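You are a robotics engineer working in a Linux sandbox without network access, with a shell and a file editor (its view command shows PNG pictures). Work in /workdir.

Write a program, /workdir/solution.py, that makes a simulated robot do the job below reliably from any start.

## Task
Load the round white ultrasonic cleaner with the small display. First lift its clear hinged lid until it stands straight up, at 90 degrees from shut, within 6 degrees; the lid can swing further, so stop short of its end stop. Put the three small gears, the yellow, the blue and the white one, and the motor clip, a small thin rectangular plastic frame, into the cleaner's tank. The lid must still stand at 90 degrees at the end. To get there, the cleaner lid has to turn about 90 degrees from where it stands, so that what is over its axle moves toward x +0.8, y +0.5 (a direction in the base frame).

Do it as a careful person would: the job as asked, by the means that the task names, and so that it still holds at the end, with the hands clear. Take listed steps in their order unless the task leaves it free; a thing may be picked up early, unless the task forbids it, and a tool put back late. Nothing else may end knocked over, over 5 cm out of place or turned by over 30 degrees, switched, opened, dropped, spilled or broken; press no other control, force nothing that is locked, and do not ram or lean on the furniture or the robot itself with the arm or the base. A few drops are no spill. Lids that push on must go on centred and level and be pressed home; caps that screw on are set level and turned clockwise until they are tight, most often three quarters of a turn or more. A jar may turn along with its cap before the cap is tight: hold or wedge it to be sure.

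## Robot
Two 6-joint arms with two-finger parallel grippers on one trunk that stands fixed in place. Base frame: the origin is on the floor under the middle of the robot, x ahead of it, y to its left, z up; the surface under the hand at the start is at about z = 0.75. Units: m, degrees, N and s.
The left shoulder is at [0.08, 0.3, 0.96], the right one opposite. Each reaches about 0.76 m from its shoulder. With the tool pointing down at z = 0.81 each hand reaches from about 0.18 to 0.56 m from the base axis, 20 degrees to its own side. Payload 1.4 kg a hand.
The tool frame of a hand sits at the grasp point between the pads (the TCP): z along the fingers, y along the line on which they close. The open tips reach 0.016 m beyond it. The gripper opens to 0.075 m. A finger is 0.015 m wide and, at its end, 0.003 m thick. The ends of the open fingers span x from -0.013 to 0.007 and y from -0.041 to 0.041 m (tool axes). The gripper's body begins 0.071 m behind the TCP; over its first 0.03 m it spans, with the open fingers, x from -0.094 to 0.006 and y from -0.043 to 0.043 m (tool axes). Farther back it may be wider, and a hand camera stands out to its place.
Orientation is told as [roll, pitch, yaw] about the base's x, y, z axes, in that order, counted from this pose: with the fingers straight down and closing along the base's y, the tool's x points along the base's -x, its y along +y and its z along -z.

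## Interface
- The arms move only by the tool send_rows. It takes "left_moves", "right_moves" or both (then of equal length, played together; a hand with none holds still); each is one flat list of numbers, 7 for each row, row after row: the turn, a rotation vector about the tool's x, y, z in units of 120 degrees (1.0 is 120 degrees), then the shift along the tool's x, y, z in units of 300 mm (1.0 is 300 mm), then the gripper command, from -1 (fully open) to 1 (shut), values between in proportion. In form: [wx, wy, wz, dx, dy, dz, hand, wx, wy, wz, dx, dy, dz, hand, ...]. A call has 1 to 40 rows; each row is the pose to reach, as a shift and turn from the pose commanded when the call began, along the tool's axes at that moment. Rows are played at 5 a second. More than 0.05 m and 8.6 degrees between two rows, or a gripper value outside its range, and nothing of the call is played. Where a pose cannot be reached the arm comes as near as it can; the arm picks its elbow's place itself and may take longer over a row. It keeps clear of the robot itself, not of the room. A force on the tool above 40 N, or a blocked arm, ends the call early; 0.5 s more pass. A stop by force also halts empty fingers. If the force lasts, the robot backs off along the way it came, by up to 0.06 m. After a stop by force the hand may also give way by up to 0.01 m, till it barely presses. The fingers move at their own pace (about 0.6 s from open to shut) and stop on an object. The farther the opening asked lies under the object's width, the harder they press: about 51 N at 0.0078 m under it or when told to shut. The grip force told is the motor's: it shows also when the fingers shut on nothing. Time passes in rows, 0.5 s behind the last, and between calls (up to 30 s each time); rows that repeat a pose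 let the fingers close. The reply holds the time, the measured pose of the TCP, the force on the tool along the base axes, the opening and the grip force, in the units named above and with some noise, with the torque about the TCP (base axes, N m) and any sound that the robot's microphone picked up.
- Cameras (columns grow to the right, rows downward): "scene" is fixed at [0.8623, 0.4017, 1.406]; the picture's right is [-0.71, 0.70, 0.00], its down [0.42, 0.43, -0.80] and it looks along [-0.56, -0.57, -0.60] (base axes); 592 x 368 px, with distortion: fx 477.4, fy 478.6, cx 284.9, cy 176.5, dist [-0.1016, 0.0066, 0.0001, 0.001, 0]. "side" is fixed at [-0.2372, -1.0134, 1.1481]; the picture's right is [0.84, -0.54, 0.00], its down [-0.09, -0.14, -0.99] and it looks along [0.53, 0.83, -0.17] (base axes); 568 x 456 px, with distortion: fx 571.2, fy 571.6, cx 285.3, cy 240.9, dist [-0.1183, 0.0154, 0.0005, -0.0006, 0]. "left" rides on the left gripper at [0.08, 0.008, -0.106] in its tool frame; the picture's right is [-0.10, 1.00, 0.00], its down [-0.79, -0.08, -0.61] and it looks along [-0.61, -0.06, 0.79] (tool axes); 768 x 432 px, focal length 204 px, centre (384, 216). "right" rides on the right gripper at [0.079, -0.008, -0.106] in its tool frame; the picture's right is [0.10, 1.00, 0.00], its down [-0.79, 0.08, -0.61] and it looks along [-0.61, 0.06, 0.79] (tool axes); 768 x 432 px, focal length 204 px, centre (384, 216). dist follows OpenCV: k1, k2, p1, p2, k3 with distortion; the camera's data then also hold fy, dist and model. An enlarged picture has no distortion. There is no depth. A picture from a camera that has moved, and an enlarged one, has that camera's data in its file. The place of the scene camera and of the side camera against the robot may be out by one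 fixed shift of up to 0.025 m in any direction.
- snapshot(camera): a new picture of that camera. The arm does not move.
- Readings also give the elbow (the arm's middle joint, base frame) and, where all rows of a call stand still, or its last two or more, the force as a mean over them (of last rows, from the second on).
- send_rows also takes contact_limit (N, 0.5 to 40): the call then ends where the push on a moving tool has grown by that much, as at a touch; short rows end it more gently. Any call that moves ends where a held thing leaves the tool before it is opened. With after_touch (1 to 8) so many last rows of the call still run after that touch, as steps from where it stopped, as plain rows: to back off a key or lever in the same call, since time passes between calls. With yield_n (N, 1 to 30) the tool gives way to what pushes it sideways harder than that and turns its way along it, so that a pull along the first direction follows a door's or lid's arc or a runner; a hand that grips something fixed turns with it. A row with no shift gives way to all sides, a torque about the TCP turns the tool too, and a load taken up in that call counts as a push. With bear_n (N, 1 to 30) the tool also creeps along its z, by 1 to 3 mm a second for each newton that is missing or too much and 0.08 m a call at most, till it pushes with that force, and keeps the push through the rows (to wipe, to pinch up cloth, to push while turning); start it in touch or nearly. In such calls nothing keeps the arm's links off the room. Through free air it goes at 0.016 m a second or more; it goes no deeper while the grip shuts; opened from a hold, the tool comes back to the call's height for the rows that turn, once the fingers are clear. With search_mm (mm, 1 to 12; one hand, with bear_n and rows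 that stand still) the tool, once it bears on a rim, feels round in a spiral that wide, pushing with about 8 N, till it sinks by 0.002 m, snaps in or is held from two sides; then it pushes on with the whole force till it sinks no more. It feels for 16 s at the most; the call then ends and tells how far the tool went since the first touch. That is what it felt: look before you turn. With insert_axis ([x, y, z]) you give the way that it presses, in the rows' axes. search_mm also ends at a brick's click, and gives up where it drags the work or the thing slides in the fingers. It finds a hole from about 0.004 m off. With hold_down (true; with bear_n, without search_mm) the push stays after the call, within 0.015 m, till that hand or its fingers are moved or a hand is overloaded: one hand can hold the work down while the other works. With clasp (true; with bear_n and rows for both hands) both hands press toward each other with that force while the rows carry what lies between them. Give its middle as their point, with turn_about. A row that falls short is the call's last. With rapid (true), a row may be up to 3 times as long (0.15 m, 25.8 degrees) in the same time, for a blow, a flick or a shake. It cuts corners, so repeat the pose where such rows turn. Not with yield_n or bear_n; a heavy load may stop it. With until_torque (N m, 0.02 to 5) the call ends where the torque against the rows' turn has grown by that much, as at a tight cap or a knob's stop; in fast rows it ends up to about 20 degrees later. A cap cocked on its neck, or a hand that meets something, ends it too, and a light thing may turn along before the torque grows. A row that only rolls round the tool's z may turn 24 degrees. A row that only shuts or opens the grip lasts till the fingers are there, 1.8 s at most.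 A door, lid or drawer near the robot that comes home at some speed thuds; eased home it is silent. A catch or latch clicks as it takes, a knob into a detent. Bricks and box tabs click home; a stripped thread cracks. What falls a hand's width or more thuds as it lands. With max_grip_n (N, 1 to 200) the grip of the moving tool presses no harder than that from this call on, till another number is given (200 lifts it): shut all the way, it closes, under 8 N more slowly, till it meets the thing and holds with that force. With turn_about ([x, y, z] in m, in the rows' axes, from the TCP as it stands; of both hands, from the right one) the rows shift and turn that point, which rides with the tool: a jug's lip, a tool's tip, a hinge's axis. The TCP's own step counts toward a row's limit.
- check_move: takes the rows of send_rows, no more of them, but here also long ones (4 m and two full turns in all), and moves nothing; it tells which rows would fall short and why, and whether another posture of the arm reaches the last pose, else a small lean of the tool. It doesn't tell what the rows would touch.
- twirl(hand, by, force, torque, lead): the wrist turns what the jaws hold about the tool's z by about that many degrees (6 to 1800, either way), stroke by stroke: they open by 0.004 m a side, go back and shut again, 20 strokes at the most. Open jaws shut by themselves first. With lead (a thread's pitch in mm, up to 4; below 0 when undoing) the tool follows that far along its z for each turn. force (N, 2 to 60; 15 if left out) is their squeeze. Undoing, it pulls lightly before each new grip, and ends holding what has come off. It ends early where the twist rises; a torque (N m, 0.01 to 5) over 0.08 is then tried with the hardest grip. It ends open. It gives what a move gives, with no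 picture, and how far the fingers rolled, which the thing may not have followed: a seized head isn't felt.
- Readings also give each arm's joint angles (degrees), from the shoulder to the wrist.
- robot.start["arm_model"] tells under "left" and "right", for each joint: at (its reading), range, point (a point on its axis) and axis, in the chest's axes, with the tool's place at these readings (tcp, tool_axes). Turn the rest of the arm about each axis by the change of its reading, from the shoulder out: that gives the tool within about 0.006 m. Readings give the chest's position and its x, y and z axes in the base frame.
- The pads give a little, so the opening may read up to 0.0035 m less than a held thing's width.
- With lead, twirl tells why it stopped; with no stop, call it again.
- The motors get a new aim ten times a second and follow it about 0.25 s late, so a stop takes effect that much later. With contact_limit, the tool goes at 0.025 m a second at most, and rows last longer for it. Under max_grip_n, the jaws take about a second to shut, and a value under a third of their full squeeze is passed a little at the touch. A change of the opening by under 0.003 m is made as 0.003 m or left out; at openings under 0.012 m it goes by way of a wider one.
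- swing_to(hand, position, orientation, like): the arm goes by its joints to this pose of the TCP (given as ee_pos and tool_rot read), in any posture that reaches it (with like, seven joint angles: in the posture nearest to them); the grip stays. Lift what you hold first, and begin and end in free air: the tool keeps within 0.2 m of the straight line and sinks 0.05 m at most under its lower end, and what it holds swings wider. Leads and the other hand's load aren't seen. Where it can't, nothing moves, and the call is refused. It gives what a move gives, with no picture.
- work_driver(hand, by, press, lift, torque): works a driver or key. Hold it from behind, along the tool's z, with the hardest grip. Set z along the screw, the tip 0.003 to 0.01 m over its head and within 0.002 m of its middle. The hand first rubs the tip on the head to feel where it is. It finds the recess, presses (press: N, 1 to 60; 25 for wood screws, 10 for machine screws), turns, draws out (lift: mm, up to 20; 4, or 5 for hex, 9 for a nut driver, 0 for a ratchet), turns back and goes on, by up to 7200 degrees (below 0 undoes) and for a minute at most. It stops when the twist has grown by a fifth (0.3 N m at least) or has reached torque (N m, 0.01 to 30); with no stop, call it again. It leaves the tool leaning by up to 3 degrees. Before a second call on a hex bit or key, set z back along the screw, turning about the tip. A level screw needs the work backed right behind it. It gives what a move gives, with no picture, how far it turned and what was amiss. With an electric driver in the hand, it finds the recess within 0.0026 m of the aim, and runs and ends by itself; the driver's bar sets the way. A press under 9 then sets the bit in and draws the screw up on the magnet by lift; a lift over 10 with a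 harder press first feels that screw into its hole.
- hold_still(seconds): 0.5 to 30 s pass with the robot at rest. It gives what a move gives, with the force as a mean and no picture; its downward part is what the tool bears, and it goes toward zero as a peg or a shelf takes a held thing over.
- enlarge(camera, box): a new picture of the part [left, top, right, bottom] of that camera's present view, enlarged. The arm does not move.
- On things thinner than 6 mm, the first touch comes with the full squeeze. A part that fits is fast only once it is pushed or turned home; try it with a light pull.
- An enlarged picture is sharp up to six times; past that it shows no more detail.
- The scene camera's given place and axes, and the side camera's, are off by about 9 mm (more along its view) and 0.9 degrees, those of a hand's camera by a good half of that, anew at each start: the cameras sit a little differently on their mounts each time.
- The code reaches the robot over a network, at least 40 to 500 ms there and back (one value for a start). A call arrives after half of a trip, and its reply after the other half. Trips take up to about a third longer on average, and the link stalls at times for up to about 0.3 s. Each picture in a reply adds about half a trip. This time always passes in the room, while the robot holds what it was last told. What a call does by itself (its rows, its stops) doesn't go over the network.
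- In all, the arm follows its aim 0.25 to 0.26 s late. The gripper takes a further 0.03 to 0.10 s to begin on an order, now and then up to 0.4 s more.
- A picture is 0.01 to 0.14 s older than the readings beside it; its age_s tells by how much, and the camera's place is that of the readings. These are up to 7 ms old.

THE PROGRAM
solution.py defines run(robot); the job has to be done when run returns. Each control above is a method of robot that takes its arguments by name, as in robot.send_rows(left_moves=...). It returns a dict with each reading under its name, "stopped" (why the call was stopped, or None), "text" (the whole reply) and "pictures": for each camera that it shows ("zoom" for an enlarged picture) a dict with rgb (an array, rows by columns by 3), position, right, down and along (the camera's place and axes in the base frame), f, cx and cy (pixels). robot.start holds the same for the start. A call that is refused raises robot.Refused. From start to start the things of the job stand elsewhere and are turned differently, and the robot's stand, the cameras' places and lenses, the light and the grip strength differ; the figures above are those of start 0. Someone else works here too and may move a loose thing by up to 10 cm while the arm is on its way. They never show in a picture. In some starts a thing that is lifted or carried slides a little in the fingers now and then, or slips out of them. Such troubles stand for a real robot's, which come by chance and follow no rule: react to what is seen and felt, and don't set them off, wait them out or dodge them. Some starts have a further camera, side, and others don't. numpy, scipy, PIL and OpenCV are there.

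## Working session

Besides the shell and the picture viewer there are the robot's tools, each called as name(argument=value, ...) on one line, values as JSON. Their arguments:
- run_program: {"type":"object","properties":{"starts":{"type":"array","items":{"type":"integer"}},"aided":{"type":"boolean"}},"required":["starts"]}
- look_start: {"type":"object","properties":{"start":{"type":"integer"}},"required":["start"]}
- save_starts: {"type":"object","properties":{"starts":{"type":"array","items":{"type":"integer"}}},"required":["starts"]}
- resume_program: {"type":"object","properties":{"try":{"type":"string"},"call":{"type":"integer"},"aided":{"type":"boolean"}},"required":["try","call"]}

Start 0 reads:
clock: 0.0
left_ee_pos: [0.3967, 0.3006, 0.8854]
left_tool_rot: [0.4, 0.0, -0.4]
left_ft_force: [-0.4, -0.3, -0.3]
left_wrist_torque: [0.0, -0.01, -0.01]
left_grip_width: 0.0749
left_grip_force: 0.1
left_joint angles: [0.1, 26.7, 0.0, 93.3, 60.1, 90.4, -0.3]
left_elbow: [0.1981, 0.3001, 1.196]
right_ee_pos: [0.3971, -0.303, 0.8844]
right_tool_rot: [-0.4, 0.0, -0.1]
right_ft_force: [-1.0, -1.3, 0.0]
right_wrist_torque: [0.01, 0.03, -0.02]
right_grip_width: 0.0749
right_grip_force: 0.2
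right_joint angles: [-0.3, 26.8, 0.0, 93.3, 59.9, 90.4, -0.2]
right_elbow: [0.199, -0.3013, 1.1959]
chest position: [0.0001, -0.0, 0.96]
chest axes: [[1.0, 0.0, 0.0], [0.0, 1.0, 0.0], [0.0, 0.0, 1.0]]
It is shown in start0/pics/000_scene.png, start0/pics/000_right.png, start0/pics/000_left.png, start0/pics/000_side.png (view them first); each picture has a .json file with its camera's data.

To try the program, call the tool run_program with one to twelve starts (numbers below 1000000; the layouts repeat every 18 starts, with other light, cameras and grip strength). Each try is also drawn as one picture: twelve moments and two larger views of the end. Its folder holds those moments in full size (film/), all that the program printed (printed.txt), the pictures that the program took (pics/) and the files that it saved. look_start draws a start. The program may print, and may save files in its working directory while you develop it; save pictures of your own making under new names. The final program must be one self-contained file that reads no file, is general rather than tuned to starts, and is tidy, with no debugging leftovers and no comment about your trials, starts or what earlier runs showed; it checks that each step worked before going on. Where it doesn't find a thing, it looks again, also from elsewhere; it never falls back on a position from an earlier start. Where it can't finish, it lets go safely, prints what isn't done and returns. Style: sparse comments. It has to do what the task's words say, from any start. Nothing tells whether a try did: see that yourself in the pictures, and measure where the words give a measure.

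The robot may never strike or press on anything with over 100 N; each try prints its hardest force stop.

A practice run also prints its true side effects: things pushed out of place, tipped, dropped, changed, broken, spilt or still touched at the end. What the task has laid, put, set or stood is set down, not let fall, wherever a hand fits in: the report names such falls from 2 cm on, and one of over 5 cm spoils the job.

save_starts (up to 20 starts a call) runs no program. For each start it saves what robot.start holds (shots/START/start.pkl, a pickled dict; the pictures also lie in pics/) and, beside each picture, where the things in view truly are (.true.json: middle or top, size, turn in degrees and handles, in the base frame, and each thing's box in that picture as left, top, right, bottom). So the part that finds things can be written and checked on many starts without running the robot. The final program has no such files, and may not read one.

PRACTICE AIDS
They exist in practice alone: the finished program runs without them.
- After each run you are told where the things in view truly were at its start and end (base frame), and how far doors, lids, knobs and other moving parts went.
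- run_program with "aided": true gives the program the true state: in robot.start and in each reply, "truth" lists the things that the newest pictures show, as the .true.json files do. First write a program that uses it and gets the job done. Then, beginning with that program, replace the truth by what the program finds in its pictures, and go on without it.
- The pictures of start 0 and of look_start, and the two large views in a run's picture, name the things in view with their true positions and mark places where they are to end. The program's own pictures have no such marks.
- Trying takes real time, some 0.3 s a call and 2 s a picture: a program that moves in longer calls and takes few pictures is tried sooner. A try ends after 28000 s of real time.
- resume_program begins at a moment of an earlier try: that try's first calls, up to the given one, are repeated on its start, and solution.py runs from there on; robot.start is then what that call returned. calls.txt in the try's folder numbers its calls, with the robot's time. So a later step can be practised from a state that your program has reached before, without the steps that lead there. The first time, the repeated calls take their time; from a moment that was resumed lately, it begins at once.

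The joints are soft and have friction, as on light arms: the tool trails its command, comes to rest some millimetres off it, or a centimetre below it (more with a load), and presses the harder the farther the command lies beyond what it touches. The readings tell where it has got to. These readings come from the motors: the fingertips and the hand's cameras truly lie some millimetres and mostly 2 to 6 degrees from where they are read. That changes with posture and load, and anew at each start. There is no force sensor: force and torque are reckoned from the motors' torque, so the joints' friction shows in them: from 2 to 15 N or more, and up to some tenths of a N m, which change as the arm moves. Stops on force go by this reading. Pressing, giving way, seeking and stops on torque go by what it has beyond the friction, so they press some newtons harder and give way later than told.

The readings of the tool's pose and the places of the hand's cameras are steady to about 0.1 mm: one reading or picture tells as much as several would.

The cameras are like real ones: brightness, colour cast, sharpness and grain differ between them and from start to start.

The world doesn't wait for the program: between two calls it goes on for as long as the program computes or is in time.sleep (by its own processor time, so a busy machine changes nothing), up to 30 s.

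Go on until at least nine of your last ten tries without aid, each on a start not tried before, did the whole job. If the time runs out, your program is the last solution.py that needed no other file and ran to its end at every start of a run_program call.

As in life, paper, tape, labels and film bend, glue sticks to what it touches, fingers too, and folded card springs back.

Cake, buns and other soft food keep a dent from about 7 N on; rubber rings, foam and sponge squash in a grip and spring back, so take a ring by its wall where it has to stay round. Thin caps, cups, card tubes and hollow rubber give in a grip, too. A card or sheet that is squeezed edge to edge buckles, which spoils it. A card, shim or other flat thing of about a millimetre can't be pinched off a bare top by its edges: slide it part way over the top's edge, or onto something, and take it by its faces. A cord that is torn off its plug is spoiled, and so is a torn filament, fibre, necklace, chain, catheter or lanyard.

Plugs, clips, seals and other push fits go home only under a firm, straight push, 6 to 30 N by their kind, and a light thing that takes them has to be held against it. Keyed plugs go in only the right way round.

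```bash
cd /workdir; ls -laR . | head -50; nproc; free -g; python3 -c "import numpy, scipy, cv2, PIL; print(numpy.__version__, scipy.__version__, cv2.__version__, PIL.__version__)"; python3 --version; pip list 2>/dev/null
```

```text
.:
total 16
drwxr-xr-x  4 agent agent 4096 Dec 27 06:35 .
drwxr-xr-x 22 root  root  4096 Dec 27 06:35 ..
drwxr-xr-x  2 agent agent 4096 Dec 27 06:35 pics
drwxr-xr-x  3 agent agent 4096 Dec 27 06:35 start0

./pics:
total 8
drwxr-xr-x 2 agent agent 4096 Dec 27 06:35 .
drwxr-xr-x 4 agent agent 4096 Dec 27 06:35 ..

./start0:
total 12
drwxr-xr-x 3 agent agent 4096 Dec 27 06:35 .
drwxr-xr-x 4 agent agent 4096 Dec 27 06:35 ..
drwxr-xr-x 2 agent agent 4096 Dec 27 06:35 pics

./start0/pics:
total 1684
drwxr-xr-x 2 agent agent   4096 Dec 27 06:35 .
drwxr-xr-x 3 agent agent   4096 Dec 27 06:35 ..
-rw-r--r-- 1 agent agent    198 Jan  1  1970 000_left.json
-rw-r--r-- 1 agent agent 455946 Jan  1  1970 000_left.png
-rw-r--r-- 1 agent agent    199 Jan  1  1970 000_right.json
-rw-r--r-- 1 agent agent 518344 Jan  1  1970 000_right.png
-rw-r--r-- 1 agent agent    273 Jan  1  1970 000_scene.json
-rw-r--r-- 1 agent agent 339821 Jan  1  1970 000_scene.png
-rw-r--r-- 1 agent agent    278 Jan  1  1970 000_side.json
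-rw-r--r-- 1 agent agent 377989 Jan  1  1970 000_side.png
2
               total        used        free      shared  buff/cache   available
Mem:               3           0           3           0           0           3
Swap:              0           0           0
2.3.5 1.16.1 4.12.0 12.3.0
Python 3.13.15
```

View /workdir/start0/pics/000_scene.png

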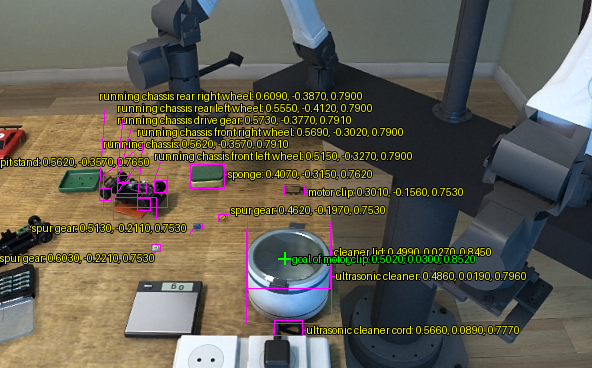

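View /workdir/start0/pics/000_right.png

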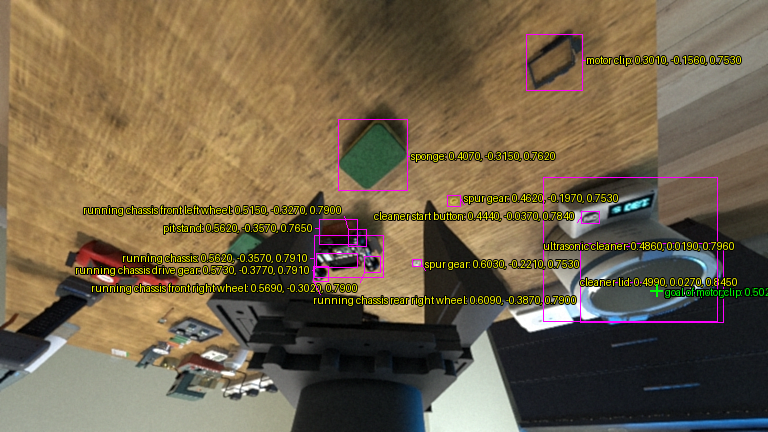

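View /workdir/start0/pics/000_left.png

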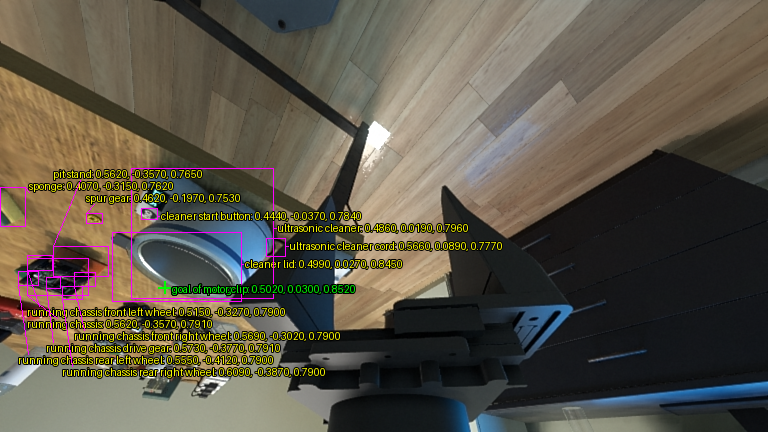

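View /workdir/start0/pics/000_side.png

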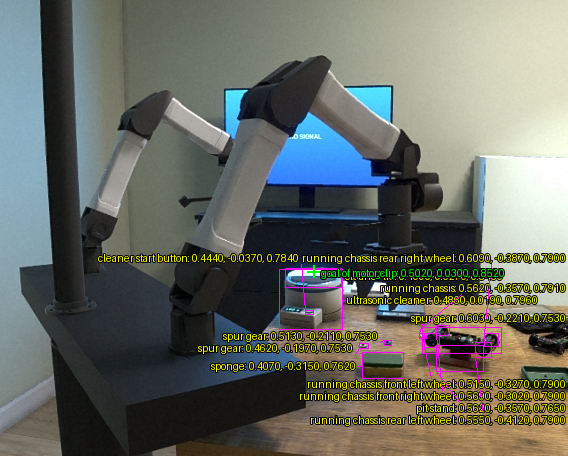

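save_starts(starts=[0,1,2,3,4,5,6,7,8,9,10,11,12,13,14,15,16,17])

```text
shots/0: start.pkl, pics/000_scene.true.json, pics/000_right.true.json, pics/000_left.true.json, pics/000_side.true.json
shots/1: start.pkl, pics/000_scene.true.json, pics/000_right.true.json, pics/000_left.true.json, pics/000_side.true.json
shots/2: start.pkl, pics/000_scene.true.json, pics/000_right.true.json, pics/000_left.true.json, pics/000_side.true.json
shots/3: start.pkl, pics/000_scene.true.json, pics/000_right.true.json, pics/000_left.true.json, pics/000_side.true.json
shots/4: start.pkl, pics/000_scene.true.json, pics/000_right.true.json, pics/000_left.true.json, pics/000_side.true.json
shots/5: start.pkl, pics/000_scene.true.json, pics/000_right.true.json, pics/000_left.true.json, pics/000_side.true.json
shots/6: start.pkl, pics/000_scene.true.json, pics/000_right.true.json, pics/000_left.true.json, pics/000_side.true.json
shots/7: start.pkl, pics/000_scene.true.json, pics/000_right.true.json, pics/000_left.true.json, pics/000_side.true.json
shots/8: start.pkl, pics/000_scene.true.json, pics/000_right.true.json, pics/000_left.true.json, pics/000_side.true.json
shots/9: start.pkl, pics/000_scene.true.json, pics/000_right.true.json, pics/000_left.true.json, pics/000_side.true.json
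shots/10: start.pkl, pics/000_scene.true.json, pics/000_right.true.json, pics/000_left.true.json, pics/000_side.true.json
shots/11: start.pkl, pics/000_scene.true.json, pics/000_right.true.json, pics/000_left.true.json, pics/000_side.true.json
shots/12: start.pkl, pics/000_scene.true.json, pics/000_right.true.json, pics/000_left.true.json, pics/000_side.true.json
shots/13: start.pkl, pics/000_scene.true.json, pics/000_right.true.json, pics/000_left.true.json, pics/000_side.true.json
shots/14: start.pkl, pics/000_scene.true.json, pics/000_right.true.json, pics/000_left.true.json, pics/000_side.true.json
shots/15: start.pkl, pics/000_scene.true.json, pics/000_right.true.json, pics/000_left.true.json, pics/000_side.true.json
shots/16: start.pkl, pics/000_scene.true.json, pics/000_right.true.json, pics/000_left.true.json, pics/000_side.true.json
shots/17: start.pkl, pics/000_scene.true.json, pics/000_right.true.json, pics/000_left.true.json, pics/000_side.true.json
```

```bash
cd /workdir; cat start0/pics/*.json; ls shots shots/0 shots/0/pics; cat shots/0/pics/*scene*.true.json
```

```text
{"position": [0.3171, 0.3083, 0.9911], "right": [0.1051, 0.9945, 0.006], "down": [0.7868, -0.0867, 0.6112], "along": [0.6083, -0.0595, -0.7914], "f": 203.6, "cx": 384.0, "cy": 216.0, "age_s": 0.114}{"position": [0.3174, -0.3097, 0.9905], "right": [-0.0963, 0.9953, -0.009], "down": [0.7875, 0.0818, 0.6108], "along": [0.6087, 0.0517, -0.7918], "f": 203.6, "cx": 384.0, "cy": 216.0, "age_s": 0.115}{"position": [0.8623, 0.4017, 1.406], "right": [-0.7123, 0.7019, 0.0], "down": [0.4232, 0.4295, -0.7977], "along": [-0.5599, -0.5682, -0.603], "f": 477.4, "cx": 284.9, "cy": 176.5, "fy": 478.6, "dist": [-0.1016, 0.0066, 0.0001, 0.001, 0], "model": "radial", "age_s": 0.121}{"position": [-0.2372, -1.0134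, 1.1481], "right": [0.8448, -0.5351, 0.0], "down": [-0.0883, -0.1394, -0.9863], "along": [0.5278, 0.8332, -0.165], "f": 571.2, "cx": 285.3, "cy": 240.9, "fy": 571.6, "dist": [-0.1183, 0.0154, 0.0005, -0.0006, 0], "model": "radial", "age_s": 0.106}shots:
0
1
10
11
12
13
14
15
16
17
2
3
4
5
6
7
8
9

shots/0:
pics
start.pkl

shots/0/pics:
000_left.json
000_left.png
000_left.true.json
000_right.json
000_right.png
000_right.true.json
000_scene.json
000_scene.png
000_scene.true.json
000_side.json
000_side.png
000_side.true.json
{"time_s": 0.0, "things": [{"name": "cleaner lid", "centre": [0.499, 0.027, 0.845], "handles": [[0.44, -0.011, 0.84]], "moves": "turns", "axis": [-0.54, 0.84, 0.0], "pivot": [0.557, 0.064, 0.847], "now": -0.0, "shut_open": [0.0, 105.0], "box": [247, 221, 330, 288]}, {"name": "spur gear", "centre": [0.462, -0.197, 0.753], "size": [0.018, 0.018, 0.007], "yaw": -39.0, "tilt": 0, "foot_top_z": [0.75, 0.757], "box": [218, 214, 227, 221]}, {"name": "ultrasonic cleaner", "centre": [0.486, 0.019, 0.796], "size": [0.132, 0.167, 0.088], "yaw": -57.0, "tilt": 3, "foot_top_z": [0.747, 0.845], "box": [246, 229, 331, 323]}, {"name": "spur gear", "centre": [0.513, -0.211, 0.753], "size": [0.015, 0.015, 0.007], "yaw": 167.0, "tilt": 0, "foot_top_z": [0.75, 0.757], "box": [193, 223, 202, 229]}, {"name": "spur gear", "centre": [0.603, -0.221, 0.753], "size": [0.016, 0.016, 0.007], "yaw": 25.0, "tilt": 0, "foot_top_z": [0.75, 0.757], "box": [151, 244, 160, 251]}, {"name": "motor clip", "centre": [0.301, -0.156, 0.753], "size": [0.032, 0.041, 0.006], "yaw": -137.0, "tilt": 0, "foot_top_z": [0.75, 0.756], "box": [284, 185, 304, 195]}, {"name": "sponge", "centre": [0.407, -0.315, 0.762], "corners": [[0.446, -0.319, 0.76], [0.396, -0.277, 0.76], [0.367, -0.31, 0.753], [0.417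, -0.353, 0.76]], "top_z": 0.775, "box": [190, 164, 224, 188]}, {"name": "running chassis front left wheel", "centre": [0.515, -0.327, 0.79], "moves": "turns", "axis": [-0.91, -0.42, 0.0], "pivot": [0.515, -0.327, 0.79], "now": 0.0, "shut_open": [0.0, 360.0], "box": [154, 180, 166, 192]}, {"name": "running chassis", "centre": [0.562, -0.357, 0.791], "size": [0.07, 0.139, 0.021], "yaw": 25.0, "tilt": 0, "foot_top_z": [0.78, 0.801], "box": [103, 175, 167, 207]}, {"name": "running chassis front right wheel", "centre": [0.569, -0.302, 0.79], "moves": "turns", "axis": [-0.91, -0.42, 0.0], "pivot": [0.569, -0.302, 0.79], "now": 0.0, "shut_open": [0.0, 360.0], "box": [137, 198, 150, 210]}, {"name": "running chassis drive gear", "centre": [0.573, -0.377, 0.791], "moves": "turns", "axis": [-0.42, 0.91, 0.0], "pivot": [0.576, -0.385, 0.791], "now": 0.0, "shut_open": [0.0, 360.0], "box": [117, 183, 146, 193]}, {"name": "pit stand", "centre": [0.562, -0.357, 0.765], "size": [0.07, 0.07, 0.03], "yaw": 25.0, "tilt": 0, "foot_top_z": [0.75, 0.78], "box": [113, 197, 156, 219]}, {"name": "running chassis rear left wheel", "centre": [0.555, -0.412, 0.79], "moves": "turns", "axis": [-0.91, -0.42, 0.0], "pivot": [0.555, -0.412, 0.79], "now": 0.0, "shut_open": [0.0, 360.0], "box": [117, 171, 129, 182]}, {"name": "running chassis rear right wheel", "centre": [0.609, -0.387, 0.79], "moves": "turns", "axis": [-0.91, -0.42, 0.0], "pivot": [0.609, -0.387, 0.79], "now": 0.0, "shut_open": [0.0, 360.0], "box": [99, 188, 111, 200]}, {"name": "cleaner start button", "centre": [0.444, -0.037, 0.784], "handles": [[0.444, -0.037, 0.785]], "moves": "slides", "axis": [0.05, 0.03, -1.0], "now": -0.0, "shut_open": [0.0, 0.002]}, {"name": "ultrasonic cleaner cord", "centre": [0.566, 0.089, 0.777], "corners":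 [[0.597, 0.102, 0.804], [0.597, 0.102, 0.804], [0.539, 0.089, 0.756], [0.56, 0.066, 0.769]], "top_z": 0.813, "box": [274, 320, 302, 335]}]}
```

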